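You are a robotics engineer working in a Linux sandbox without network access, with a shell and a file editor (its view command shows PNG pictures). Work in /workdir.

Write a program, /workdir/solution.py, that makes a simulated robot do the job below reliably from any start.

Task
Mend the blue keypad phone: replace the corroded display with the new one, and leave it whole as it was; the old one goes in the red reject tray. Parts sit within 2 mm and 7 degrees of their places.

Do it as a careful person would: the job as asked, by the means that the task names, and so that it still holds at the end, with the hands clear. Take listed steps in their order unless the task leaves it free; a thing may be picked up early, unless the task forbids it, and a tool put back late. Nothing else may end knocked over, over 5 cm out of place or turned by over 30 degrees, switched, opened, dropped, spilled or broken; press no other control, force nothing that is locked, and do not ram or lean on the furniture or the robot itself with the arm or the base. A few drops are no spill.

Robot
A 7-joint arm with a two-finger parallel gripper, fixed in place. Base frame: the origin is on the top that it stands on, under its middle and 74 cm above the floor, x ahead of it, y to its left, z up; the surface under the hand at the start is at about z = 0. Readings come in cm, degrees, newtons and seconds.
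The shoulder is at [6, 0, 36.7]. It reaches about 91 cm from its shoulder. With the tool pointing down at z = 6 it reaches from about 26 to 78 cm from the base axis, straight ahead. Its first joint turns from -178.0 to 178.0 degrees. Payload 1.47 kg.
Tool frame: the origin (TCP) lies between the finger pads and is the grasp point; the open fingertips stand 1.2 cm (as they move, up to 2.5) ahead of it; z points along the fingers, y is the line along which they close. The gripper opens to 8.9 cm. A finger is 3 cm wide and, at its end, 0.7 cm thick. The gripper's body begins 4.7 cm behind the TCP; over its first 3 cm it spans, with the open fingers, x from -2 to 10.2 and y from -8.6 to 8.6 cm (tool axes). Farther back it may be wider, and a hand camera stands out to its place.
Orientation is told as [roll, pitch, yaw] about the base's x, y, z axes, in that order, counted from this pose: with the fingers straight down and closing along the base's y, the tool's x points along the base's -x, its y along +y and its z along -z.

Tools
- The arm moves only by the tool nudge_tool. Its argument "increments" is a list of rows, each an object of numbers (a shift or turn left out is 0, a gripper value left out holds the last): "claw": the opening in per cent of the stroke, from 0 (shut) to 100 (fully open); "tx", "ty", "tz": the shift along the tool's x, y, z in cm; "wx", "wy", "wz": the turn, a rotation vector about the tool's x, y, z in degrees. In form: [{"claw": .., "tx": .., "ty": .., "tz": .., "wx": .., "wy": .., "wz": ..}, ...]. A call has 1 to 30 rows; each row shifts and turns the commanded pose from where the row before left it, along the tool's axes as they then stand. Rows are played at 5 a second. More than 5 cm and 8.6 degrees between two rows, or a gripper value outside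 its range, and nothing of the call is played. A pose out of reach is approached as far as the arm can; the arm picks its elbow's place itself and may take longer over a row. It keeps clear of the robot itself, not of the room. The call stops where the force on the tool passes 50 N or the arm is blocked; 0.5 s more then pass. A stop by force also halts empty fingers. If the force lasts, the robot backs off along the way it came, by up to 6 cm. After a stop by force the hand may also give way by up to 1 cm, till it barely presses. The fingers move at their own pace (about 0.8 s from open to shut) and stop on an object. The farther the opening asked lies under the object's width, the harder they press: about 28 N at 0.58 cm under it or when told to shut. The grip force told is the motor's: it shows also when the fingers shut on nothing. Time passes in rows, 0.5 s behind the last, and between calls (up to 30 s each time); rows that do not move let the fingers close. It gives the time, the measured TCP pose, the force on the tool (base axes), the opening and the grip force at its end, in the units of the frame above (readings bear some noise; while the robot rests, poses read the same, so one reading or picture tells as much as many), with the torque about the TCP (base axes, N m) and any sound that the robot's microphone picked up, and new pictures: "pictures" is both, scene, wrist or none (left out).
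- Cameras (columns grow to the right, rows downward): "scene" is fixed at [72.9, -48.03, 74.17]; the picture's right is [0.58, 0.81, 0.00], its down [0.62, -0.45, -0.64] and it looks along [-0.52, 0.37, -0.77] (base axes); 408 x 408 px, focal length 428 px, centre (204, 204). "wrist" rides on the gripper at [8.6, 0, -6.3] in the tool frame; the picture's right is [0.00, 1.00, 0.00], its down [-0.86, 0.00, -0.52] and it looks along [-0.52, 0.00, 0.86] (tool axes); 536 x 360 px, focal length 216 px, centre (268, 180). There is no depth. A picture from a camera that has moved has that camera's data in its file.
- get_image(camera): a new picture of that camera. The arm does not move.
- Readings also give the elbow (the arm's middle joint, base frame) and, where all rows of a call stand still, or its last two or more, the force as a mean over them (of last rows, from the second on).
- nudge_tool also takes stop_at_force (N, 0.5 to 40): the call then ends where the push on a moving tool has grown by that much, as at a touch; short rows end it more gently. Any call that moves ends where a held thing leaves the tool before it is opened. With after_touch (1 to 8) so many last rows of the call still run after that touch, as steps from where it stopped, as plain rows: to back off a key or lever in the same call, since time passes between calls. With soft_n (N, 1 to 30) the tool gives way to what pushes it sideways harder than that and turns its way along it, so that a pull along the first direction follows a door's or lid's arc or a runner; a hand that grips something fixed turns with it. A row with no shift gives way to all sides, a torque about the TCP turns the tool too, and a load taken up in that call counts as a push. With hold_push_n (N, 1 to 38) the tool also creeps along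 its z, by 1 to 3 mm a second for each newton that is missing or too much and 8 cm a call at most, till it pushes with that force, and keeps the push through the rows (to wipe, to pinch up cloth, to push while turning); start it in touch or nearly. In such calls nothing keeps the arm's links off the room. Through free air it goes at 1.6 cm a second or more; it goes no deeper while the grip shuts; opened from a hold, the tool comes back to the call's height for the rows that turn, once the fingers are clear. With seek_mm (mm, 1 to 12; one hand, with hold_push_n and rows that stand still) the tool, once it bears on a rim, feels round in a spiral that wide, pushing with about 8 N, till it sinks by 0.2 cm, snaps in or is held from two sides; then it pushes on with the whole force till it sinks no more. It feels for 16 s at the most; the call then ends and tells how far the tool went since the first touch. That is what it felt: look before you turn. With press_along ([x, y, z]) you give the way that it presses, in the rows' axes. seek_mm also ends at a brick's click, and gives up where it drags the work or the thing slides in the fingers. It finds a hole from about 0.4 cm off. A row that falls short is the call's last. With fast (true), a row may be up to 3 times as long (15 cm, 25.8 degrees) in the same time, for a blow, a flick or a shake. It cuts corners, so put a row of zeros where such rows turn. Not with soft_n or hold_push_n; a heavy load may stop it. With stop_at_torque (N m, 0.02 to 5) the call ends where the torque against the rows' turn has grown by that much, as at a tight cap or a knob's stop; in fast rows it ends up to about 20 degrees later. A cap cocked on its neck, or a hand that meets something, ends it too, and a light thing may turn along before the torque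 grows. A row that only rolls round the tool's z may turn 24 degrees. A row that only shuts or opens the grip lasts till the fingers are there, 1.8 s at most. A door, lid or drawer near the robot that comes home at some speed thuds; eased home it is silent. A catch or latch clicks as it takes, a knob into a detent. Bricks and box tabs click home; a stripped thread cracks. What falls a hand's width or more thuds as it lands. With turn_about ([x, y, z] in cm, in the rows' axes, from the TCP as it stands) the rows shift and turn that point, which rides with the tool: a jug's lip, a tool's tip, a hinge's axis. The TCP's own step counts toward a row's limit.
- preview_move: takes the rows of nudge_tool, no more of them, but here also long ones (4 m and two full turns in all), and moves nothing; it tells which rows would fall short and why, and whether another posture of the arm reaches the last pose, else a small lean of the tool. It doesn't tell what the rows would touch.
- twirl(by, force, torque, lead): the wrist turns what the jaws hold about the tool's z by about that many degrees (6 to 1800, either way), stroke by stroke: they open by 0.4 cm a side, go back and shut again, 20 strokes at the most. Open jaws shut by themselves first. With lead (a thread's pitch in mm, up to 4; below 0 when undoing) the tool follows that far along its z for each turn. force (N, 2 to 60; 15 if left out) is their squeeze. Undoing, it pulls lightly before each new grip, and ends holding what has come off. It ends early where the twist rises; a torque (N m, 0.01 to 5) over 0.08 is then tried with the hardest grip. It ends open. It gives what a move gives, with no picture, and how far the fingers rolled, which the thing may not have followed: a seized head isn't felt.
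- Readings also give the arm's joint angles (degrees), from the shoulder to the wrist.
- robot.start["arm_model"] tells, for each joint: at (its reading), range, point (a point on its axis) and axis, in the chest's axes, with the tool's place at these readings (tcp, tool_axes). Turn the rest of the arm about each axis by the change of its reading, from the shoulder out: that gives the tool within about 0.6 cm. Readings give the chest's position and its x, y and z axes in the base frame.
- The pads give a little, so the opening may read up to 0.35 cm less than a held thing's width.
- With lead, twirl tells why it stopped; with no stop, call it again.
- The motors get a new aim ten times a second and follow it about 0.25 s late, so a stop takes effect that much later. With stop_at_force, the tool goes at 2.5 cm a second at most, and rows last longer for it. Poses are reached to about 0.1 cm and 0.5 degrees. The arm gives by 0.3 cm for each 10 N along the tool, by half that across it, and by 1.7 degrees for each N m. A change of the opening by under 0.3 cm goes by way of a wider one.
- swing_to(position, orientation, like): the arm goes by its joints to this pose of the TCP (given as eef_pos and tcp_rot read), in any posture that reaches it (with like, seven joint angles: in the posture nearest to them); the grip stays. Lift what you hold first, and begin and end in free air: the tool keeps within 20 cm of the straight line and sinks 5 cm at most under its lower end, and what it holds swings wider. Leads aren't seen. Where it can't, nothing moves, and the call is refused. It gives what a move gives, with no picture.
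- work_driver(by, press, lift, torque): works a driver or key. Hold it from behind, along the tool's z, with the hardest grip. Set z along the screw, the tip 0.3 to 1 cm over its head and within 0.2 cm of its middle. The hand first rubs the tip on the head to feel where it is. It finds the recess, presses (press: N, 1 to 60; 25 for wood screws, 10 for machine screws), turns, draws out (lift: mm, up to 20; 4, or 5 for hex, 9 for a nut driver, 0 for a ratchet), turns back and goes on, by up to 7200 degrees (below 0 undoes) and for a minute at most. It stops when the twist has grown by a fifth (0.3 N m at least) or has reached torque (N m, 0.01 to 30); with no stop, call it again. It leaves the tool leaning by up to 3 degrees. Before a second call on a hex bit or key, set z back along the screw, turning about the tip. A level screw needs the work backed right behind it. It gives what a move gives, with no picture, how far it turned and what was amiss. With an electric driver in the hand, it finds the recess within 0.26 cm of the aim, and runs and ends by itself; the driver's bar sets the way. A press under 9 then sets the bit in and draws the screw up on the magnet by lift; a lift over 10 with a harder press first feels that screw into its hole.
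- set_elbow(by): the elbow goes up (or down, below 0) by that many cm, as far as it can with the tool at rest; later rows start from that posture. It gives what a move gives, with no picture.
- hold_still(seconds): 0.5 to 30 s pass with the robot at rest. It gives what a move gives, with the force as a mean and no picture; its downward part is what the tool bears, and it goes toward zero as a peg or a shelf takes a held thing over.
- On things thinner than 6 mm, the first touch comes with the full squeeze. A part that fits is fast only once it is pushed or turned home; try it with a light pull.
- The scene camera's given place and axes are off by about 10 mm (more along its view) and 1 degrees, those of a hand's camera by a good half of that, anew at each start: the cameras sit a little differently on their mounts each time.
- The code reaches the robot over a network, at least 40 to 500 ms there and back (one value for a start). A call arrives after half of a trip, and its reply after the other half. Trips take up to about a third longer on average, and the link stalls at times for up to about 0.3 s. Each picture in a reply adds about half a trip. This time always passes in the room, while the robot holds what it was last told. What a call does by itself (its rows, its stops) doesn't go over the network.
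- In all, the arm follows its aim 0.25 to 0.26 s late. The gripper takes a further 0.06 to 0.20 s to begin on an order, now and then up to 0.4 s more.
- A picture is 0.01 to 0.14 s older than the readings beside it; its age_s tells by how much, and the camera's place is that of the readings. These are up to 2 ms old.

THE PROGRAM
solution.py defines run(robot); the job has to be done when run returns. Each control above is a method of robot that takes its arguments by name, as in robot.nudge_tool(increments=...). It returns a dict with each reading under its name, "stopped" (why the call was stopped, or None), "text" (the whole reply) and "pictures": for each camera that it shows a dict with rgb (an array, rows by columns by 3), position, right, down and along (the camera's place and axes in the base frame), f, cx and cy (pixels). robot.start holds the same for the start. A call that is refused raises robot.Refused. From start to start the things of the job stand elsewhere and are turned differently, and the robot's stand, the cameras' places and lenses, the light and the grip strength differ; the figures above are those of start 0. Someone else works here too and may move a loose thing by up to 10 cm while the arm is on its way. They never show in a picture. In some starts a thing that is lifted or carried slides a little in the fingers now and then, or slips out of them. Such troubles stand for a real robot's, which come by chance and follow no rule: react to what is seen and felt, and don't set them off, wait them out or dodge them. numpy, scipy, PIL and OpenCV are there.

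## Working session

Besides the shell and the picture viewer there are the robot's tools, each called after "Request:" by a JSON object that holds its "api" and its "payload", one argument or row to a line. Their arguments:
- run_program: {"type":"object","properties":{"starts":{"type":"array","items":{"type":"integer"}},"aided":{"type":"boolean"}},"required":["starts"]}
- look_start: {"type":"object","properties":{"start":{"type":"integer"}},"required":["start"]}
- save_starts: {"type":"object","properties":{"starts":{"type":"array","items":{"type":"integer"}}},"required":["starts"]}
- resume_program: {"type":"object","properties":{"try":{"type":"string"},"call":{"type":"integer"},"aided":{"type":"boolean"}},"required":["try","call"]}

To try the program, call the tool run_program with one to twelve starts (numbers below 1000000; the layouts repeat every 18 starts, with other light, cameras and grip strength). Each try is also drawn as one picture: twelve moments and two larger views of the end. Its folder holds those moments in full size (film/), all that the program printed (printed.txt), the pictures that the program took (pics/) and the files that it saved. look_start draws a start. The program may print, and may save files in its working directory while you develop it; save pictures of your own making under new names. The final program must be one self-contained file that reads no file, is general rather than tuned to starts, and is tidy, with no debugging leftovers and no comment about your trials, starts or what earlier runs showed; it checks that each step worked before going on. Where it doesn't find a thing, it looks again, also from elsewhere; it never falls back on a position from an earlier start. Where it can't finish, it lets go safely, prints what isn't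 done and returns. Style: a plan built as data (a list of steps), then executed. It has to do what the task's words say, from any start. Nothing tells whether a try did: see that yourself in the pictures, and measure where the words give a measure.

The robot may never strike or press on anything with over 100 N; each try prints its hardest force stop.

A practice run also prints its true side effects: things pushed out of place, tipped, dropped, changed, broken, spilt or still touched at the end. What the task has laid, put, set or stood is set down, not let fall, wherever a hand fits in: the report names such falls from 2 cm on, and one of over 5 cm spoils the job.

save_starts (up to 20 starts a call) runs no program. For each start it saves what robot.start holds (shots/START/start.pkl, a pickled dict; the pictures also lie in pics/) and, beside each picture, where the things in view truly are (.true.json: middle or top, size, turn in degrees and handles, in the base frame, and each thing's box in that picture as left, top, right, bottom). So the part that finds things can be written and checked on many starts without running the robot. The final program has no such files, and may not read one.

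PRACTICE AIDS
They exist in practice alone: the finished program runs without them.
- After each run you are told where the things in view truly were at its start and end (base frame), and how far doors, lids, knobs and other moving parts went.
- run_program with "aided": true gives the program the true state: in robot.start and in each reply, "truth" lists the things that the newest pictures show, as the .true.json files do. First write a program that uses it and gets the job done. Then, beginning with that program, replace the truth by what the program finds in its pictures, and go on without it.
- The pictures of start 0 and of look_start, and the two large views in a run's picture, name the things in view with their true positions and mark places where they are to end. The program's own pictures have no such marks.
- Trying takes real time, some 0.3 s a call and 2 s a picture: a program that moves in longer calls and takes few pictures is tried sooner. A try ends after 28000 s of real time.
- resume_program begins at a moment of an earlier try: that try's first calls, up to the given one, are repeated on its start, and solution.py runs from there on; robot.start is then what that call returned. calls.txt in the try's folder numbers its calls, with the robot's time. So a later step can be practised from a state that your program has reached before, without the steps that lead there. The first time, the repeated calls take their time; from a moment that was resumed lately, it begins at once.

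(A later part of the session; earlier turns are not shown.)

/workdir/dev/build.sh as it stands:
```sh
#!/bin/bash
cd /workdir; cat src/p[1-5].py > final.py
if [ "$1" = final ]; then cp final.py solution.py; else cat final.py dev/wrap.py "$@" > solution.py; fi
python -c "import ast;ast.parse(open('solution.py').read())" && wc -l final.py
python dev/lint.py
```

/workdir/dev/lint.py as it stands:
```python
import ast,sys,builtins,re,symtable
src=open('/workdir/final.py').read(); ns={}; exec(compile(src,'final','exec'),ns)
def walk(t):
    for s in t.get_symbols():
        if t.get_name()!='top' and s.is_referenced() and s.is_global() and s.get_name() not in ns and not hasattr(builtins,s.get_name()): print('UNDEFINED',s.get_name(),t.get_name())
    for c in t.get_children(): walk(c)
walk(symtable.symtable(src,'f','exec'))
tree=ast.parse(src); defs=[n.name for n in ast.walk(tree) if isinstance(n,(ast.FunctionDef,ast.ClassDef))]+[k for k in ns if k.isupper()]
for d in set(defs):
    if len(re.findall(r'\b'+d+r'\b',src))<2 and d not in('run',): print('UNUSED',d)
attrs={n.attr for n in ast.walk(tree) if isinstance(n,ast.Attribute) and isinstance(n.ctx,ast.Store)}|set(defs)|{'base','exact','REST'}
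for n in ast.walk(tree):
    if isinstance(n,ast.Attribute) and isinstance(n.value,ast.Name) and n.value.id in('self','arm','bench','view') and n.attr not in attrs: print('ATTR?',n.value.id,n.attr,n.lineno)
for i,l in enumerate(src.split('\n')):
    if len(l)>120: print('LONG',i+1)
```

Request:
{"api": "run_program", "payload": {
  "starts": [7,16],
  "aided": true
}}

```text
start 7: the program ran to its end; ended at 723 s after 593 calls; force stops 0; side effects: none; picture: runs/072_start7/film.png
truly, at the start (base frame, cm): new display middle [-2.7, -19.6, 1.6], turned 163.0 degrees; phone fascia middle [10.6, -24.7, 2.2], turned 135.0 degrees; grey inner housing middle [10.6, -24.7, 2.7], turned 135.0 degrees; blue battery cover middle [10.6, -24.7, 3.7], turned 135.0 degrees; tray top [27.5, -44.9, 0.4], turned 123.0 degrees; leaflet middle [0.2, -44.7, 13.3], turned 135.0 degrees; red reject tray middle [27.5, -44.9, 1.0], turned 123.0 degrees; small parts board middle [-2.7, -19.6, 0.7], turned 163.0 degrees
truly, at the end (base frame, cm): new display middle [-2.7, -19.6, 1.6], turned 163.0 degrees; red circuit board middle [10.5, -24.7, 2.7], turned 134.0 degrees; round speaker middle [13.2, -27.5, 2.9], turned 165.0 degrees; purple keypad-phone battery middle [23.2, -18.3, 1.7], turned 135.0 degrees; phone fascia middle [10.6, -24.7, 2.2], turned 135.0 degrees; grey inner housing middle [24.5, -19.6, 0.9], turned 135.0 degrees; blue battery cover middle [33.9, -33.4, 0.4], turned 135.0 degrees; tray top [27.5, -44.9, 0.4], turned 123.0 degrees; small parts board middle [-2.7, -19.6, 0.7], turned 163.0 degrees; leaflet middle [0.2, -44.7, 13.3], turned 135.0 degrees; red reject tray middle [27.5, -44.9, 1.0], turned 123.0 degrees
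SPK (-3.36 0.48 2.80 yaw -0.7 tilt 0) B (0.11 0.00 2.50 yaw 0.3 tilt 0) c 154
SPK (-3.71 -0.02 2.60 yaw -78.7 tilt 0) B (0.11 0.00 2.50 yaw 0.3 tilt 0) c 221
SPK (-5.79 -6.82 0.00 yaw -78.7 tilt 0) B (0.11 0.00 2.50 yaw -0.7 tilt 0) c 242
SPK (-3.78 0.05 2.60 yaw -103.7 tilt 0) B (0.11 0.00 2.50 yaw -0.7 tilt 0) c 313
SPK (-3.50 0.19 2.50 yaw -102.7 tilt 12) B (0.11 0.00 2.50 yaw 0.3 tilt 0) c 333
Trying again: the fingers did not close on the speaker.
Trying again: there is no way to take hold of the speaker.
Trying again: there is no way to take hold of the speaker.
SPK (-3.78 0.05 2.60 yaw 30.3 tilt 0) B (0.11 0.00 2.50 yaw -0.7 tilt 0) c 513

start 16: the program ran to its end; ended at 522 s after 493 calls; force stops 0; side effects: none; picture: runs/072_start16/film.png
truly, at the start (base frame, cm): new display middle [56.5, 7.8, 1.6], turned -32.0 degrees; phone fascia middle [35.0, 10.0, 2.2], turned 0.0 degrees; grey inner housing middle [35.0, 10.0, 2.7], turned 0.0 degrees; blue battery cover middle [35.0, 10.0, 3.7], turned 0.0 degrees; tray top [16.5, 14.2, 0.4], turned 15.0 degrees; leaflet middle [35.0, 32.4, 13.3], turned 0.0 degrees; small parts board middle [56.5, 7.8, 0.7], turned -32.0 degrees; red reject tray middle [16.5, 14.2, 1.0], turned 15.0 degrees
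truly, at the end (base frame, cm): new display middle [56.5, 7.8, 1.6], turned -32.0 degrees; red circuit board middle [35.1, 10.0, 2.7], turned 0.0 degrees; round speaker middle [31.1, 10.0, 2.9], turned 51.0 degrees; purple keypad-phone battery middle [36.8, -3.5, 1.7], turned 0.0 degrees; phone fascia middle [35.0, 10.0, 2.2], turned 0.0 degrees; grey inner housing middle [35.0, -3.5, 0.9], turned 0.0 degrees; blue battery cover middle [51.5, -3.6, 0.4], turned 0.0 degrees; red reject tray middle [16.5, 14.2, 1.0], turned 15.0 degrees; leaflet middle [35.0, 32.4, 13.3], turned 0.0 degrees; small parts board middle [56.5, 7.8, 0.7], turned -32.0 degrees
SPK (-4.03 0.90 2.80 yaw -0.8 tilt 0) B (0.17 0.01 2.50 yaw 0.2 tilt 0) c 153
SPK (-3.73 0.00 2.60 yaw 126.2 tilt 0) B (0.17 0.01 2.50 yaw 0.2 tilt 0) c 230
SPK (-3.01 -6.70 0.00 yaw 126.2 tilt 0) B (0.17 0.01 2.50 yaw 1.2 tilt 0) c 250
SPK (-3.73 0.00 2.60 yaw -106.8 tilt 0) B (0.17 0.01 2.50 yaw 0.2 tilt 0) c 326
SPK (-3.73 -0.40 2.60 yaw -106.8 tilt 12) B (0.17 0.01 2.50 yaw 0.2 tilt 0) c 346
SPK (-3.83 0.00 2.60 yaw 51.2 tilt 0) B (0.17 0.01 2.50 yaw 0.2 tilt 0) c 432
```

```bash
cd /workdir; cp -r src dev/src_v11; dev/build.sh
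```

```text
1803 final.py
```

Request:
{"api": "run_program", "payload": {
  "starts": [171,172,174,175,176,177,178,179,181,182,183,184],
  "aided": true
}}

```text
start 171: the program ran to its end; ended at 540 s after 386 calls; force stops 0; side effects: none; picture: runs/073_start171/film.png
truly, at the start (base frame, cm): new display middle [24.3, -4.7, 1.6], turned -125.0 degrees; phone fascia middle [24.7, 17.7, 2.2], turned -135.0 degrees; grey inner housing middle [24.7, 17.7, 2.7], turned -135.0 degrees; blue battery cover middle [24.7, 17.7, 3.7], turned -135.0 degrees; tray top [34.0, 34.5, 0.4], turned -135.0 degrees; red reject tray middle [34.0, 34.5, 1.0], turned -135.0 degrees; leaflet middle [48.8, 11.6, 13.3], turned -134.0 degrees
truly, at the end (base frame, cm): grey inner housing middle [24.7, 17.7, 2.7], turned -135.0 degrees; blue battery cover middle [24.7, 17.7, 3.7], turned -135.0 degrees; corroded display middle [34.2, 34.7, 0.7], turned -135.0 degrees; tray top [34.1, 34.5, 0.4], turned -135.0 degrees; red reject tray middle [34.1, 34.5, 1.0], turned -135.0 degrees; leaflet middle [48.8, 11.6, 13.3], turned -134.0 degrees; small parts board middle [24.3, -4.7, 0.7], turned -125.0 degrees
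Done: find the phone.
Done: measure the phone and the room around it.
Done: find the new display.
Done: find the reject tray.
Done: take off the battery cover.
Done: take out the inner housing with the battery.
Done: lift out the circuit board.
Done: put the corroded display in the reject tray.
Done: seat the new display.
Done: put the circuit board back on its pins.
Done: see that the speaker lies in its ring.
Done: snap the inner housing back.
Done: snap the battery cover back.
Done: move the hand clear.

start 172: the program ran to its end; ended at 423 s after 375 calls; force stops 0; side effects: none; picture: runs/073_start172/film.png
truly, at the start (base frame, cm): new display middle [18.1, 2.0, 1.6], turned -104.0 degrees; phone fascia middle [24.7, 17.7, 2.2], turned -135.0 degrees; grey inner housing middle [24.7, 17.7, 2.7], turned -135.0 degrees; blue battery cover middle [24.7, 17.7, 3.7], turned -135.0 degrees; tray top [37.7, 37.7, 0.4], turned -112.0 degrees; red reject tray middle [37.7, 37.7, 1.0], turned -112.0 degrees
truly, at the end (base frame, cm): grey inner housing middle [24.7, 17.7, 2.7], turned -135.0 degrees; blue battery cover middle [24.7, 17.7, 3.7], turned -135.0 degrees; corroded display middle [37.5, 37.7, 0.7], turned -141.0 degrees; tray top [37.8, 37.7, 0.4], turned -112.0 degrees; leaflet middle [40.6, 1.9, 13.3], turned -135.0 degrees; small parts board middle [18.1, 2.0, 0.7], turned -104.0 degrees; red reject tray middle [37.8, 37.7, 1.0], turned -112.0 degrees
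Done: find the phone.
Done: measure the phone and the room around it.
Done: find the new display.
Done: find the reject tray.
Done: take off the battery cover.
Done: take out the inner housing with the battery.
Done: lift out the circuit board.
Done: put the corroded display in the reject tray.
Trying again: the new display is not where it was.
Done: seat the new display.
Done: put the circuit board back on its pins.
Done: see that the speaker lies in its ring.
Done: snap the inner housing back.
Done: snap the battery cover back.
Done: move the hand clear.

start 174: the program ran to its end; ended at 349 s after 301 calls; force stops 0; side effects: none; picture: runs/073_start174/film.png
truly, at the start (base frame, cm): new display middle [1.6, -18.1, 1.6], turned 111.0 degrees; phone fascia middle [17.7, -24.7, 2.2], turned 135.0 degrees; grey inner housing middle [17.7, -24.7, 2.7], turned 135.0 degrees; blue battery cover middle [17.7, -24.7, 3.7], turned 135.0 degrees; tray top [34.8, -41.6, 0.4], turned 99.0 degrees; leaflet middle [1.0, -39.5, 13.3], turned 135.0 degrees; red reject tray middle [34.8, -41.6, 1.0], turned 99.0 degrees
truly, at the end (base frame, cm): phone fascia middle [17.7, -24.7, 2.2], turned 135.0 degrees; grey inner housing middle [17.7, -24.7, 2.7], turned 135.0 degrees; blue battery cover middle [17.7, -24.7, 3.7], turned 135.0 degrees; corroded display middle [34.9, -41.7, 0.7], turned 129.0 degrees; tray top [34.8, -41.6, 0.4], turned 99.0 degrees; leaflet middle [1.0, -39.5, 13.3], turned 135.0 degrees; small parts board middle [1.6, -18.1, 0.7], turned 111.0 degrees; red reject tray middle [34.8, -41.6, 1.0], turned 99.0 degrees
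Done: find the phone.
Done: measure the phone and the room around it.
Done: find the new display.
Done: find the reject tray.
Done: take off the battery cover.
Done: take out the inner housing with the battery.
Done: lift out the circuit board.
Done: put the corroded display in the reject tray.
Done: seat the new display.
Done: put the circuit board back on its pins.
Done: see that the speaker lies in its ring.
Done: snap the inner housing back.
Done: snap the battery cover back.
Done: move the hand clear.

start 175: the program ran to its end; ended at 343 s after 293 calls; force stops 0; side effects: none; picture: runs/073_start175/film.png
truly, at the start (base frame, cm): new display middle [4.8, -19.1, 1.6], turned 122.0 degrees; phone fascia middle [17.7, -24.7, 2.2], turned 135.0 degrees; grey inner housing middle [17.7, -24.7, 2.7], turned 135.0 degrees; blue battery cover middle [17.7, -24.7, 3.7], turned 135.0 degrees; tray top [32.3, -38.6, 0.4], turned 135.0 degrees; leaflet middle [5.8, -43.7, 13.3], turned 134.0 degrees; small parts board middle [4.8, -19.1, 0.7], turned 122.0 degrees; red reject tray middle [32.3, -38.6, 1.0], turned 135.0 degrees
truly, at the end (base frame, cm): grey inner housing middle [17.7, -24.7, 2.7], turned 135.0 degrees; blue battery cover middle [17.7, -24.7, 3.7], turned 135.0 degrees; corroded display middle [32.2, -38.6, 0.7], turned 136.0 degrees; tray top [32.3, -38.7, 0.4], turned 135.0 degrees; small parts board middle [4.8, -19.1, 0.7], turned 122.0 degrees; leaflet middle [5.8, -43.7, 13.3], turned 134.0 degrees; red reject tray middle [32.3, -38.7, 1.0], turned 135.0 degrees
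Done: find the phone.
Done: measure the phone and the room around it.
Done: find the new display.
Done: find the reject tray.
Done: take off the battery cover.
Done: take out the inner housing with the battery.
Done: lift out the circuit board.
Done: put the corroded display in the reject tray.
Done: seat the new display.
Done: put the circuit board back on its pins.
Done: see that the speaker lies in its ring.
Done: snap the inner housing back.
Done: snap the battery cover back.
Done: move the hand clear.

start 176: the program ran to its end; ended at 419 s after 293 calls; force stops 0; side effects: none; picture: runs/073_start176/film.png
truly, at the start (base frame, cm): new display middle [3.0, -18.1, 1.6], turned 104.0 degrees; grey inner housing middle [14.1, -28.3, 2.7], turned 135.0 degrees; blue battery cover middle [14.1, -28.3, 3.7], turned 135.0 degrees; tray top [35.2, -40.3, 0.4], turned 144.0 degrees; red reject tray middle [35.2, -40.3, 1.0], turned 144.0 degrees; small parts board middle [3.0, -18.1, 0.7], turned 104.0 degrees
truly, at the end (base frame, cm): grey inner housing middle [14.1, -28.3, 2.7], turned 135.0 degrees; blue battery cover middle [14.1, -28.3, 3.7], turned 135.0 degrees; corroded display middle [35.2, -40.4, 0.7], turned 144.0 degrees; tray top [35.3, -40.4, 0.4], turned 144.0 degrees; leaflet middle [-4.0, -41.7, 13.3], turned 136.0 degrees; small parts board middle [3.0, -18.1, 0.7], turned 104.0 degrees; red reject tray middle [35.3, -40.4, 1.0], turned 144.0 degrees
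Done: find the phone.
Done: measure the phone and the room around it.
Done: find the new display.
Done: find the reject tray.
Done: take off the battery cover.
Done: take out the inner housing with the battery.
Done: lift out the circuit board.
Done: put the corroded display in the reject tray.
Done: seat the new display.
Done: put the circuit board back on its pins.
Done: see that the speaker lies in its ring.
Done: snap the inner housing back.
Done: snap the battery cover back.
Done: move the hand clear.

start 177: the program ran to its end; ended at 402 s after 305 calls; force stops 0; side effects: none; picture: runs/073_start177/film.png
truly, at the start (base frame, cm): new display middle [1.2, -18.1, 1.6], turned 132.0 degrees; phone fascia middle [17.7, -24.7, 2.2], turned 135.0 degrees; grey inner housing middle [17.7, -24.7, 2.7], turned 135.0 degrees; blue battery cover middle [17.7, -24.7, 3.7], turned 135.0 degrees; tray top [36.6, -41.1, 0.4], turned 151.0 degrees; red reject tray middle [36.6, -41.1, 1.0], turned 151.0 degrees; leaflet middle [1.9, -40.4, 13.3], turned 135.0 degrees
truly, at the end (base frame, cm): grey inner housing middle [17.7, -24.7, 2.7], turned 135.0 degrees; blue battery cover middle [17.7, -24.7, 3.7], turned 135.0 degrees; corroded display middle [36.6, -41.0, 0.7], turned 121.0 degrees; tray top [36.6, -41.1, 0.4], turned 150.0 degrees; leaflet middle [1.9, -40.4, 13.3], turned 135.0 degrees; small parts board middle [1.2, -18.1, 0.7], turned 132.0 degrees; red reject tray middle [36.6, -41.1, 1.0], turned 150.0 degrees
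Done: find the phone.
Done: measure the phone and the room around it.
Done: find the new display.
Done: find the reject tray.
Done: take off the battery cover.
Done: take out the inner housing with the battery.
Done: lift out the circuit board.
Done: put the corroded display in the reject tray.
Done: seat the new display.
Done: put the circuit board back on its pins.
Done: see that the speaker lies in its ring.
Done: snap the inner housing back.
Done: snap the battery cover back.
Done: move the hand clear.

start 178: the program ran to its end; ended at 321 s after 290 calls; force stops 0; side effects: none; picture: runs/073_start178/film.png
truly, at the start (base frame, cm): new display middle [56.5, 7.8, 1.6], turned -32.0 degrees; phone fascia middle [35.0, 10.0, 2.2], turned 0.0 degrees; grey inner housing middle [35.0, 10.0, 2.7], turned 0.0 degrees; blue battery cover middle [35.0, 10.0, 3.7], turned 0.0 degrees; tray top [16.5, 14.2, 0.4], turned 15.0 degrees; small parts board middle [56.5, 7.8, 0.7], turned -32.0 degrees; leaflet middle [35.0, 32.4, 13.3], turned 0.0 degrees; red reject tray middle [16.5, 14.2, 1.0], turned 15.0 degrees
truly, at the end (base frame, cm): grey inner housing middle [35.0, 10.0, 2.7], turned 0.0 degrees; blue battery cover middle [35.0, 10.0, 3.7], turned 0.0 degrees; corroded display middle [16.1, 14.3, 0.7], turned 15.0 degrees; tray top [16.5, 14.2, 0.4], turned 15.0 degrees; leaflet middle [35.0, 32.4, 13.3], turned 0.0 degrees; red reject tray middle [16.5, 14.2, 1.0], turned 15.0 degrees; small parts board middle [56.5, 7.8, 0.7], turned -32.0 degrees
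Done: find the phone.
Done: measure the phone and the room around it.
Done: find the new display.
Done: find the reject tray.
Done: take off the battery cover.
Done: take out the inner housing with the battery.
Done: lift out the circuit board.
Done: put the corroded display in the reject tray.
Done: seat the new display.
Done: put the circuit board back on its pins.
Done: see that the speaker lies in its ring.
Done: snap the inner housing back.
Done: snap the battery cover back.
Done: move the hand clear.

start 179: the program ran to its end; ended at 488 s after 372 calls; force stops 0; side effects: none; picture: runs/073_start179/film.png
truly, at the start (base frame, cm): new display middle [16.7, -5.6, 1.6], turned -141.0 degrees; phone fascia middle [30.0, -5.0, 2.2], turned 180.0 degrees; grey inner housing middle [30.0, -5.0, 2.7], turned 180.0 degrees; blue battery cover middle [30.0, -5.0, 3.7], turned 180.0 degrees; tray top [52.8, 1.4, 0.4], turned -145.0 degrees; red reject tray middle [52.8, 1.4, 1.0], turned -145.0 degrees; small parts board middle [16.6, -5.6, 0.7], turned -141.0 degrees
truly, at the end (base frame, cm): grey inner housing middle [30.0, -5.0, 2.7], turned 180.0 degrees; blue battery cover middle [30.0, -5.0, 3.7], turned 180.0 degrees; corroded display middle [52.8, 1.2, 0.7], turned -174.0 degrees; tray top [52.8, 1.3, 0.4], turned -145.0 degrees; leaflet middle [29.9, -27.0, 13.3], turned 179.0 degrees; small parts board middle [16.6, -5.6, 0.7], turned -141.0 degrees; red reject tray middle [52.8, 1.3, 1.0], turned -145.0 degrees
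Done: find the phone.
Done: measure the phone and the room around it.
Done: find the new display.
Done: find the reject tray.
Done: take off the battery cover.
Done: take out the inner housing with the battery.
Done: lift out the circuit board.
Done: put the corroded display in the reject tray.
Trying again: the new display is not where it was.
Done: seat the new display.
Done: put the circuit board back on its pins.
Done: see that the speaker lies in its ring.
Done: snap the inner housing back.
Done: snap the battery cover back.
Done: move the hand clear.

start 181: the program ran to its end; ended at 443 s after 365 calls; force stops 0; side effects: none; picture: runs/073_start181/film.png
truly, at the start (base frame, cm): new display middle [6.0, -16.9, 1.6], turned 163.0 degrees; phone fascia middle [17.7, -24.7, 2.2], turned 135.0 degrees; grey inner housing middle [17.7, -24.7, 2.7], turned 135.0 degrees; blue battery cover middle [17.7, -24.7, 3.7], turned 135.0 degrees; tray top [33.6, -44.7, 0.4], turned 114.0 degrees; small parts board middle [6.0, -16.9, 0.7], turned 163.0 degrees; red reject tray middle [33.6, -44.7, 1.0], turned 114.0 degrees; leaflet middle [1.9, -40.6, 13.3], turned 135.0 degrees
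truly, at the end (base frame, cm): phone fascia middle [17.7, -24.7, 2.2], turned 135.0 degrees; grey inner housing middle [17.7, -24.7, 2.7], turned 135.0 degrees; blue battery cover middle [17.7, -24.7, 3.7], turned 135.0 degrees; corroded display middle [33.4, -44.8, 0.7], turned 144.0 degrees; tray top [33.6, -44.7, 0.4], turned 114.0 degrees; small parts board middle [6.0, -16.9, 0.7], turned 163.0 degrees; leaflet middle [1.9, -40.6, 13.3], turned 135.0 degrees; red reject tray middle [33.6, -44.7, 1.0], turned 114.0 degrees
Done: find the phone.
Done: measure the phone and the room around it.
Done: find the new display.
Done: find the reject tray.
Trying again: the part slipped out of the fingers.
Done: take off the battery cover.
Done: take out the inner housing with the battery.
Done: lift out the circuit board.
Done: put the corroded display in the reject tray.
Trying again: the fingers did not close on the new display.
Done: seat the new display.
Done: put the circuit board back on its pins.
Done: see that the speaker lies in its ring.
Done: snap the inner housing back.
Done: snap the battery cover back.
Done: move the hand clear.

start 182: the program ran to its end; ended at 386 s after 325 calls; force stops 0; side effects: none; picture: runs/073_start182/film.png
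truly, at the start (base frame, cm): new display middle [-7.5, -15.8, 1.6], turned 146.0 degrees; grey inner housing middle [10.6, -24.7, 2.7], turned 135.0 degrees; blue battery cover middle [10.6, -24.7, 3.7], turned 135.0 degrees; tray top [23.9, -41.2, 0.4], turned 167.0 degrees; red reject tray middle [23.9, -41.2, 1.0], turned 167.0 degrees; leaflet middle [-3.8, -41.8, 13.3], turned 135.0 degrees
truly, at the end (base frame, cm): phone fascia middle [10.6, -24.7, 2.2], turned 135.0 degrees; grey inner housing middle [10.6, -24.7, 2.7], turned 135.0 degrees; blue battery cover middle [10.6, -24.7, 3.7], turned 135.0 degrees; corroded display middle [24.0, -41.1, 0.7], turned 136.0 degrees; tray top [23.9, -41.2, 0.4], turned 167.0 degrees; leaflet middle [-3.8, -41.8, 13.3], turned 135.0 degrees; red reject tray middle [23.9, -41.2, 1.0], turned 167.0 degrees; small parts board middle [-7.5, -15.8, 0.7], turned 146.0 degrees
Done: find the phone.
Done: measure the phone and the room around it.
Done: find the new display.
Done: find the reject tray.
Done: take off the battery cover.
Done: take out the inner housing with the battery.
Done: lift out the circuit board.
Done: put the corroded display in the reject tray.
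Done: seat the new display.
Done: put the circuit board back on its pins.
Done: see that the speaker lies in its ring.
Done: snap the inner housing back.
Done: snap the battery cover back.
Done: move the hand clear.

start 183: the program ran to its end; ended at 383 s after 319 calls; force stops 0; side effects: none; picture: runs/073_start183/film.png
truly, at the start (base frame, cm): new display middle [-4.5, -16.7, 1.6], turned 120.0 degrees; phone fascia middle [10.6, -24.7, 2.2], turned 135.0 degrees; grey inner housing middle [10.6, -24.7, 2.7], turned 135.0 degrees; blue battery cover middle [10.6, -24.7, 3.7], turned 135.0 degrees; tray top [25.2, -35.2, 0.4], turned 106.0 degrees; red reject tray middle [25.2, -35.2, 1.0], turned 106.0 degrees; leaflet middle [-4.4, -40.3, 13.3], turned 135.0 degrees
truly, at the end (base frame, cm): phone fascia middle [10.6, -24.7, 2.2], turned 135.0 degrees; grey inner housing middle [10.6, -24.7, 2.7], turned 135.0 degrees; blue battery cover middle [10.6, -24.7, 3.7], turned 135.0 degrees; corroded display middle [25.4, -35.3, 0.7], turned 136.0 degrees; tray top [25.2, -35.2, 0.4], turned 106.0 degrees; leaflet middle [-4.4, -40.3, 13.3], turned 135.0 degrees; red reject tray middle [25.2, -35.2, 1.0], turned 106.0 degrees; small parts board middle [-4.5, -16.7, 0.7], turned 120.0 degrees
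Done: find the phone.
Done: measure the phone and the room around it.
Done: find the new display.
Done: find the reject tray.
Done: take off the battery cover.
Done: take out the inner housing with the battery.
Done: lift out the circuit board.
Done: put the corroded display in the reject tray.
Done: seat the new display.
Done: put the circuit board back on its pins.
Done: see that the speaker lies in its ring.
Done: snap the inner housing back.
Done: snap the battery cover back.
Done: move the hand clear.

start 184: the simulator could not run this start; take another
```

View /workdir/runs/073_start181/film.png

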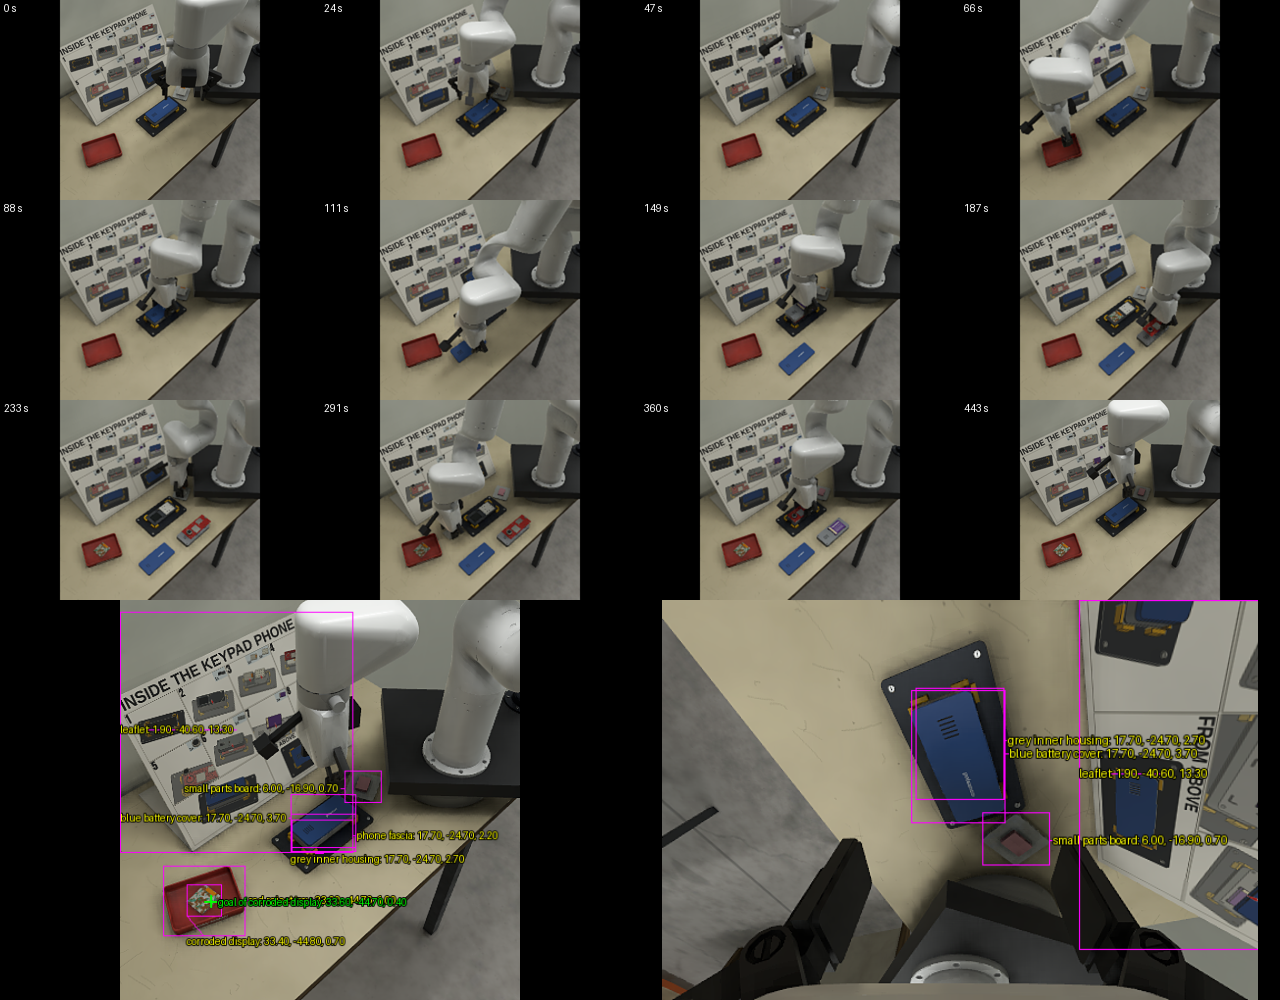

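```bash
cd /workdir; ls runs/073_start181 | head -5; cat dev/show.sh; for s in 171 172 174 175 176 177 178 179 181 182 183; do echo == $s; dev/show.sh 073_start$s 170 | grep -E "EVENT|REFUSED|  miss|pressed|worked" | cut -c1-170; done | head -120
```

```text
010.pkl
012.pkl
017.pkl
022.pkl
027.pkl
#!/bin/bash
# brief log of one run
grep -v "picture\|  track\|  search\|joints\|look_at\|Done:\|preview" /workdir/runs/$1/log.txt | sed 's/np.float64//g; s/ cpu *[0-9]*\]/]/; s/  */ /g; s/stopped in row [0-9]*: the force on the tool changed.*as the tool got//; s/; the commanded pose is now the measured one//' | cut -c1-${2:-200}
== 171
[ 120 c 78] EVENT None ['heard: pop']
[ 150 c 96] EVENT None ['heard: pop']
[ 498 c312] EVENT  ['heard: snap']
[ 532 c335] EVENT  ['heard: snap']
== 172
[ 68 c 58] EVENT None ['heard: pop']
[ 98 c 79] EVENT None ['heard: pop']
[ 378 c295] EVENT  ['heard: snap']
[ 417 c324] EVENT  ['heard: snap']
== 174
[ 86 c 67] EVENT None ['heard: pop']
[ 111 c 85] EVENT None ['heard: pop']
[ 301 c228] EVENT  ['heard: snap']
[ 343 c259] EVENT  ['heard: snap']
== 175
[ 80 c 63] EVENT None ['heard: pop']
[ 110 c 85] EVENT None ['heard: pop']
[ 297 c221] EVENT  ['heard: snap']
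[ 336 c250] EVENT  ['heard: snap']
== 176
[ 116 c 74] EVENT None ['heard: pop']
[ 152 c 94] EVENT None ['heard: pop']
[ 371 c226] EVENT  ['heard: snap']
[ 409 c249] EVENT  ['heard: snap']
== 177
[ 106 c 74] EVENT None ['heard: pop']
[ 139 c 94] EVENT None ['heard: pop']
[ 356 c236] EVENT  ['heard: snap']
[ 394 c261] EVENT  ['heard: snap']
== 178
[ 76 c 65] EVENT None ['heard: pop']
[ 101 c 82] EVENT None ['heard: pop']
[ 277 c219] EVENT  ['heard: snap']
[ 315 c247] EVENT  ['heard: snap']
== 179
[ 108 c 76] EVENT None ['heard: pop']
[ 137 c 94] EVENT None ['heard: pop']
[ 441 c297] EVENT  ['heard: snap']
[ 480 c323] EVENT  ['heard: snap']
== 181
[ 91 c 70] EVENT None ['heard: pop']
[ 95 c 73] EVENT stopped in row 4: the held thing left the tool []
[ 148 c109] EVENT None ['heard: pop']
[ 396 c283] EVENT  ['heard: snap']
[ 436 c312] EVENT  ['heard: snap']
== 182
[ 87 c 69] EVENT None ['heard: pop']
[ 118 c 91] EVENT None ['heard: pop']
[ 346 c257] EVENT  ['heard: snap']
[ 378 c280] EVENT  ['heard: snap']
== 183
[ 95 c 74] EVENT None ['heard: pop']
[ 126 c 95] EVENT None ['heard: pop']
[ 333 c243] EVENT  ['heard: snap']
[ 375 c274] EVENT  ['heard: snap']
```

```bash
cd /workdir; dev/build.sh final; md5sum solution.py
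```

```text
1803 final.py
725259e1e224b494e3915b4dbf2d3638  solution.py
```

Request:
{"api": "run_program", "payload": {
  "starts": [200,201,202,203,204,205,206,207,208,209,210,211]
}}

```text
start 200: the program ran to its end; ended at 439 s after 353 calls; force stops 0; side effects: none; picture: runs/074_start200/film.png
truly, at the start (base frame, cm): new display middle [-7.5, -15.8, 1.6], turned 146.0 degrees; grey inner housing middle [10.6, -24.7, 2.7], turned 135.0 degrees; blue battery cover middle [10.6, -24.7, 3.7], turned 135.0 degrees; tray top [23.9, -41.2, 0.4], turned 167.0 degrees; red reject tray middle [23.9, -41.2, 1.0], turned 167.0 degrees
truly, at the end (base frame, cm): phone fascia middle [10.6, -24.7, 2.2], turned 135.0 degrees; grey inner housing middle [10.6, -24.7, 2.7], turned 135.0 degrees; blue battery cover middle [10.6, -24.7, 3.7], turned 135.0 degrees; corroded display middle [23.9, -41.4, 0.7], turned 137.0 degrees; tray top [23.9, -41.2, 0.4], turned 167.0 degrees; leaflet middle [-3.8, -41.8, 13.3], turned 135.0 degrees; red reject tray middle [23.9, -41.2, 1.0], turned 167.0 degrees; small parts board middle [-7.6, -15.8, 0.7], turned 146.0 degrees
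Done: find the phone.
Done: measure the phone and the room around it.
Done: find the new display.
Done: find the reject tray.
Done: take off the battery cover.
Done: take out the inner housing with the battery.
Done: lift out the circuit board.
Done: put the corroded display in the reject tray.
Done: seat the new display.
Done: put the circuit board back on its pins.
Done: see that the speaker lies in its ring.
Done: snap the inner housing back.
Done: snap the battery cover back.
Done: move the hand clear.

start 201: the program ran to its end; ended at 364 s after 311 calls; force stops 0; side effects: none; picture: runs/074_start201/film.png
truly, at the start (base frame, cm): new display middle [-4.5, -16.7, 1.6], turned 120.0 degrees; grey inner housing middle [10.6, -24.7, 2.7], turned 135.0 degrees; blue battery cover middle [10.6, -24.7, 3.7], turned 135.0 degrees; tray top [25.2, -35.2, 0.4], turned 106.0 degrees; red reject tray middle [25.2, -35.2, 1.0], turned 106.0 degrees; leaflet middle [-4.4, -40.3, 13.3], turned 135.0 degrees
truly, at the end (base frame, cm): phone fascia middle [10.6, -24.7, 2.2], turned 135.0 degrees; grey inner housing middle [10.6, -24.7, 2.7], turned 135.0 degrees; blue battery cover middle [10.6, -24.7, 3.7], turned 135.0 degrees; corroded display middle [25.1, -35.4, 0.7], turned 136.0 degrees; tray top [25.2, -35.2, 0.4], turned 106.0 degrees; leaflet middle [-4.4, -40.3, 13.3], turned 135.0 degrees; red reject tray middle [25.2, -35.2, 1.0], turned 106.0 degrees; small parts board middle [-4.5, -16.7, 0.7], turned 120.0 degrees
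Done: find the phone.
Done: measure the phone and the room around it.
Done: find the new display.
Done: find the reject tray.
Done: take off the battery cover.
Done: take out the inner housing with the battery.
Done: lift out the circuit board.
Done: put the corroded display in the reject tray.
Done: seat the new display.
Done: put the circuit board back on its pins.
Done: see that the speaker lies in its ring.
Done: snap the inner housing back.
Done: snap the battery cover back.
Done: move the hand clear.

start 202: the program ran to its end; ended at 401 s after 356 calls; force stops 0; side effects: none; picture: runs/074_start202/film.png
truly, at the start (base frame, cm): phone fascia middle [25.0, -10.0, 2.2], turned 180.0 degrees; grey inner housing middle [25.0, -10.0, 2.7], turned 180.0 degrees; blue battery cover middle [25.0, -10.0, 3.7], turned 180.0 degrees; tray top [49.4, -13.5, 0.4], turned 162.0 degrees; red reject tray middle [49.4, -13.5, 1.0], turned 162.0 degrees
truly, at the end (base frame, cm): phone fascia middle [25.0, -10.0, 2.2], turned 180.0 degrees; grey inner housing middle [25.0, -10.0, 2.7], turned -180.0 degrees; blue battery cover middle [25.0, -10.0, 3.7], turned 180.0 degrees; tray top [49.4, -13.5, 0.4], turned 162.0 degrees; leaflet middle [25.7, -32.0, 13.3], turned 178.0 degrees; red reject tray middle [49.4, -13.5, 1.0], turned 162.0 degrees; small parts board middle [7.0, -16.1, 0.7], turned 178.0 degrees
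Done: find the phone.
Done: measure the phone and the room around it.
Done: find the new display.
Done: find the reject tray.
Done: take off the battery cover.
Done: take out the inner housing with the battery.
Done: lift out the circuit board.
Done: put the corroded display in the reject tray.
Done: seat the new display.
Done: put the circuit board back on its pins.
Done: see that the speaker lies in its ring.
Done: snap the inner housing back.
Done: snap the battery cover back.
Done: move the hand clear.

start 203: the program ran to its end; ended at 501 s after 313 calls; force stops 0; side effects: none; picture: runs/074_start203/film.png
truly, at the start (base frame, cm): new display middle [-5.2, -16.7, 1.6], turned 108.0 degrees; phone fascia middle [10.6, -24.7, 2.2], turned 135.0 degrees; grey inner housing middle [10.6, -24.7, 2.7], turned 135.0 degrees; blue battery cover middle [10.6, -24.7, 3.7], turned 135.0 degrees; tray top [26.2, -40.6, 0.4], turned 173.0 degrees; red reject tray middle [26.2, -40.6, 1.0], turned 173.0 degrees; leaflet middle [-3.4, -41.3, 13.3], turned 136.0 degrees
truly, at the end (base frame, cm): phone fascia middle [10.6, -24.7, 2.2], turned 135.0 degrees; grey inner housing middle [10.6, -24.7, 2.7], turned 135.0 degrees; blue battery cover middle [10.6, -24.7, 3.7], turned 135.0 degrees; corroded display middle [26.3, -40.5, 0.7], turned 143.0 degrees; tray top [26.2, -40.6, 0.4], turned 173.0 degrees; leaflet middle [-3.4, -41.3, 13.3], turned 136.0 degrees; small parts board middle [-5.2, -16.7, 0.7], turned 108.0 degrees; red reject tray middle [26.2, -40.6, 1.0], turned 173.0 degrees
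Done: find the phone.
Done: measure the phone and the room around it.
Done: find the new display.
Done: find the reject tray.
Done: take off the battery cover.
Done: take out the inner housing with the battery.
Done: lift out the circuit board.
Done: put the corroded display in the reject tray.
Done: seat the new display.
Done: put the circuit board back on its pins.
Done: see that the speaker lies in its ring.
Done: snap the inner housing back.
Done: snap the battery cover back.
Done: move the hand clear.

start 204: the program ran to its end; ended at 363 s after 318 calls; force stops 0; side effects: none; picture: runs/074_start204/film.png
truly, at the start (base frame, cm): new display middle [20.7, -2.5, 1.6], turned -123.0 degrees; phone fascia middle [24.7, 10.6, 2.2], turned -135.0 degrees; grey inner housing middle [24.7, 10.6, 2.7], turned -135.0 degrees; blue battery cover middle [24.7, 10.6, 3.7], turned -135.0 degrees; tray top [37.9, 19.9, 0.4], turned -143.0 degrees; leaflet middle [40.6, -5.2, 13.3], turned -135.0 degrees; red reject tray middle [37.9, 19.9, 1.0], turned -143.0 degrees; small parts board middle [20.7, -2.5, 0.7], turned -123.0 degrees
truly, at the end (base frame, cm): phone fascia middle [24.7, 10.6, 2.2], turned -135.0 degrees; grey inner housing middle [24.7, 10.6, 2.7], turned -135.0 degrees; blue battery cover middle [24.7, 10.6, 3.7], turned -135.0 degrees; corroded display middle [37.9, 19.8, 0.7], turned -143.0 degrees; tray top [38.0, 19.9, 0.4], turned -143.0 degrees; red reject tray middle [38.0, 19.9, 1.0], turned -143.0 degrees; leaflet middle [40.6, -5.2, 13.3], turned -135.0 degrees; small parts board middle [20.7, -2.5, 0.7], turned -123.0 degrees
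Done: find the phone.
Done: measure the phone and the room around it.
Done: find the new display.
Done: find the reject tray.
Done: take off the battery cover.
Done: take out the inner housing with the battery.
Done: lift out the circuit board.
Done: put the corroded display in the reject tray.
Done: seat the new display.
Done: put the circuit board back on its pins.
Done: see that the speaker lies in its ring.
Done: snap the inner housing back.
Done: snap the battery cover back.
Done: move the hand clear.

start 205: the program ran to its end; ended at 419 s after 399 calls; force stops 0; side effects: none; picture: runs/074_start205/film.png
truly, at the start (base frame, cm): new display middle [-2.7, -19.6, 1.6], turned 163.0 degrees; phone fascia middle [10.6, -24.7, 2.2], turned 135.0 degrees; grey inner housing middle [10.6, -24.7, 2.7], turned 135.0 degrees; blue battery cover middle [10.6, -24.7, 3.7], turned 135.0 degrees; tray top [27.5, -44.9, 0.4], turned 123.0 degrees; leaflet middle [0.2, -44.7, 13.3], turned 135.0 degrees; red reject tray middle [27.5, -44.9, 1.0], turned 123.0 degrees; small parts board middle [-2.7, -19.6, 0.7], turned 163.0 degrees
truly, at the end (base frame, cm): phone fascia middle [10.6, -24.7, 2.2], turned 135.0 degrees; grey inner housing middle [10.6, -24.7, 2.7], turned 135.0 degrees; blue battery cover middle [10.6, -24.7, 3.7], turned 135.0 degrees; corroded display middle [27.5, -44.8, 0.7], turned 123.0 degrees; tray top [27.5, -44.9, 0.4], turned 123.0 degrees; leaflet middle [0.2, -44.7, 13.3], turned 135.0 degrees; small parts board middle [-2.7, -19.6, 0.7], turned 163.0 degrees; red reject tray middle [27.5, -44.9, 1.0], turned 123.0 degrees
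Done: find the phone.
Done: measure the phone and the room around it.
Done: find the new display.
Done: find the reject tray.
Done: take off the battery cover.
Done: take out the inner housing with the battery.
Done: lift out the circuit board.
Done: put the corroded display in the reject tray.
Done: seat the new display.
Done: put the circuit board back on its pins.
Done: see that the speaker lies in its ring.
Done: snap the inner housing back.
Done: snap the battery cover back.
Done: move the hand clear.

start 206: the program ran to its end; ended at 456 s after 296 calls; force stops 0; side effects: none; picture: runs/074_start206/film.png
truly, at the start (base frame, cm): new display middle [6.2, -16.9, 1.6], turned 99.0 degrees; phone fascia middle [17.7, -24.7, 2.2], turned 135.0 degrees; grey inner housing middle [17.7, -24.7, 2.7], turned 135.0 degrees; blue battery cover middle [17.7, -24.7, 3.7], turned 135.0 degrees; tray top [28.2, -39.6, 0.4], turned 120.0 degrees; red reject tray middle [28.2, -39.6, 1.0], turned 120.0 degrees
truly, at the end (base frame, cm): phone fascia middle [17.7, -24.7, 2.2], turned 135.0 degrees; grey inner housing middle [17.7, -24.7, 2.7], turned 135.0 degrees; blue battery cover middle [17.7, -24.7, 3.7], turned 135.0 degrees; corroded display middle [28.0, -39.7, 0.7], turned 150.0 degrees; tray top [28.2, -39.6, 0.4], turned 120.0 degrees; small parts board middle [6.2, -16.9, 0.7], turned 99.0 degrees; leaflet middle [3.2, -41.7, 13.3], turned 134.0 degrees; red reject tray middle [28.2, -39.6, 1.0], turned 120.0 degrees
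Done: find the phone.
Done: measure the phone and the room around it.
Done: find the new display.
Done: find the reject tray.
Done: take off the battery cover.
Done: take out the inner housing with the battery.
Done: lift out the circuit board.
Done: put the corroded display in the reject tray.
Done: seat the new display.
Done: put the circuit board back on its pins.
Done: see that the speaker lies in its ring.
Done: snap the inner housing back.
Done: snap the battery cover back.
Done: move the hand clear.

start 207: the program ran to its end; ended at 493 s after 398 calls; force stops 0; side effects: none; picture: runs/074_start207/film.png
truly, at the start (base frame, cm): new display middle [24.3, -4.7, 1.6], turned -125.0 degrees; grey inner housing middle [24.7, 17.7, 2.7], turned -135.0 degrees; blue battery cover middle [24.7, 17.7, 3.7], turned -135.0 degrees; tray top [34.0, 34.5, 0.4], turned -135.0 degrees; leaflet middle [48.8, 11.6, 13.3], turned -134.0 degrees; small parts board middle [24.3, -4.7, 0.7], turned -125.0 degrees
truly, at the end (base frame, cm): grey inner housing middle [24.7, 17.7, 2.7], turned -135.0 degrees; blue battery cover middle [24.7, 17.7, 3.7], turned -135.0 degrees; corroded display middle [34.1, 34.5, 0.7], turned -134.0 degrees; tray top [34.0, 34.5, 0.4], turned -135.0 degrees; red reject tray middle [34.0, 34.5, 1.0], turned -135.0 degrees; leaflet middle [48.8, 11.6, 13.3], turned -134.0 degrees; small parts board middle [24.3, -4.7, 0.7], turned -125.0 degrees
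Done: find the phone.
Done: measure the phone and the room around it.
Done: find the new display.
Done: find the reject tray.
Done: take off the battery cover.
Done: take out the inner housing with the battery.
Done: lift out the circuit board.
Done: put the corroded display in the reject tray.
Done: seat the new display.
Done: put the circuit board back on its pins.
Done: see that the speaker lies in its ring.
Done: snap the inner housing back.
Done: snap the battery cover back.
Done: move the hand clear.

start 208: the simulator could not run this start; take another

start 209: the program ran to its end; ended at 425 s after 292 calls; force stops 0; side effects: none; picture: runs/074_start209/film.png
truly, at the start (base frame, cm): new display middle [12.7, -55.8, 1.6], turned -54.0 degrees; phone fascia middle [10.0, -35.0, 2.2], turned -90.0 degrees; grey inner housing middle [10.0, -35.0, 2.7], turned -90.0 degrees; blue battery cover middle [10.0, -35.0, 3.7], turned -90.0 degrees; tray top [12.3, -18.6, 0.4], turned -115.0 degrees; red reject tray middle [12.3, -18.6, 1.0], turned -115.0 degrees; small parts board middle [12.7, -55.8, 0.7], turned -54.0 degrees; leaflet middle [32.2, -36.1, 13.3], turned -90.0 degrees
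truly, at the end (base frame, cm): phone fascia middle [10.0, -35.0, 2.2], turned -90.0 degrees; grey inner housing middle [10.0, -35.0, 2.7], turned -90.0 degrees; blue battery cover middle [10.0, -35.0, 3.7], turned -90.0 degrees; corroded display middle [12.4, -18.8, 0.7], turned -86.0 degrees; tray top [12.3, -18.6, 0.4], turned -115.0 degrees; leaflet middle [32.2, -36.1, 13.3], turned -90.0 degrees; red reject tray middle [12.3, -18.6, 1.0], turned -115.0 degrees; small parts board middle [12.7, -55.8, 0.7], turned -54.0 degrees
Done: find the phone.
Done: measure the phone and the room around it.
Done: find the new display.
Done: find the reject tray.
Done: take off the battery cover.
Done: take out the inner housing with the battery.
Done: lift out the circuit board.
Done: put the corroded display in the reject tray.
Done: seat the new display.
Done: put the circuit board back on its pins.
Done: see that the speaker lies in its ring.
Done: snap the inner housing back.
Done: snap the battery cover back.
Done: move the hand clear.

start 210: the program ran to its end; ended at 375 s after 297 calls; force stops 0; side effects: none; picture: runs/074_start210/film.png
truly, at the start (base frame, cm): new display middle [1.6, -18.1, 1.6], turned 111.0 degrees; phone fascia middle [17.7, -24.7, 2.2], turned 135.0 degrees; grey inner housing middle [17.7, -24.7, 2.7], turned 135.0 degrees; blue battery cover middle [17.7, -24.7, 3.7], turned 135.0 degrees; tray top [34.8, -41.6, 0.4], turned 99.0 degrees; leaflet middle [1.0, -39.5, 13.3], turned 135.0 degrees; red reject tray middle [34.8, -41.6, 1.0], turned 99.0 degrees; small parts board middle [1.6, -18.1, 0.7], turned 111.0 degrees
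truly, at the end (base frame, cm): grey inner housing middle [17.7, -24.7, 2.7], turned 135.0 degrees; blue battery cover middle [17.7, -24.7, 3.7], turned 135.0 degrees; corroded display middle [34.8, -41.7, 0.7], turned 129.0 degrees; tray top [34.8, -41.6, 0.4], turned 99.0 degrees; leaflet middle [1.0, -39.5, 13.3], turned 135.0 degrees; small parts board middle [1.6, -18.1, 0.7], turned 111.0 degrees; red reject tray middle [34.8, -41.6, 1.0], turned 99.0 degrees
Done: find the phone.
Done: measure the phone and the room around it.
Done: find the new display.
Done: find the reject tray.
Done: take off the battery cover.
Done: take out the inner housing with the battery.
Done: lift out the circuit board.
Done: put the corroded display in the reject tray.
Done: seat the new display.
Done: put the circuit board back on its pins.
Done: see that the speaker lies in its ring.
Done: snap the inner housing back.
Done: snap the battery cover back.
Done: move the hand clear.

start 211: the program ran to its end; ended at 434 s after 360 calls; force stops 0; side effects: none; picture: runs/074_start211/film.png
truly, at the start (base frame, cm): new display middle [4.8, -19.1, 1.6], turned 122.0 degrees; grey inner housing middle [17.7, -24.7, 2.7], turned 135.0 degrees; blue battery cover middle [17.7, -24.7, 3.7], turned 135.0 degrees; tray top [32.3, -38.6, 0.4], turned 136.0 degrees; red reject tray middle [32.3, -38.6, 1.0], turned 136.0 degrees; small parts board middle [4.8, -19.1, 0.7], turned 122.0 degrees; leaflet middle [5.8, -43.6, 13.3], turned 134.0 degrees
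truly, at the end (base frame, cm): grey inner housing middle [17.7, -24.7, 2.7], turned 135.0 degrees; blue battery cover middle [17.7, -24.7, 3.7], turned 135.0 degrees; corroded display middle [32.4, -38.6, 0.7], turned 135.0 degrees; tray top [32.3, -38.7, 0.4], turned 135.0 degrees; small parts board middle [4.8, -19.1, 0.7], turned 122.0 degrees; leaflet middle [5.8, -43.6, 13.3], turned 134.0 degrees; red reject tray middle [32.3, -38.7, 1.0], turned 135.0 degrees
Done: find the phone.
Done: measure the phone and the room around it.
Done: find the new display.
Done: find the reject tray.
Done: take off the battery cover.
Done: take out the inner housing with the battery.
Done: lift out the circuit board.
Done: put the corroded display in the reject tray.
Done: seat the new display.
Done: put the circuit board back on its pins.
Done: see that the speaker lies in its ring.
Done: snap the inner housing back.
Done: snap the battery cover back.
Done: move the hand clear.
```

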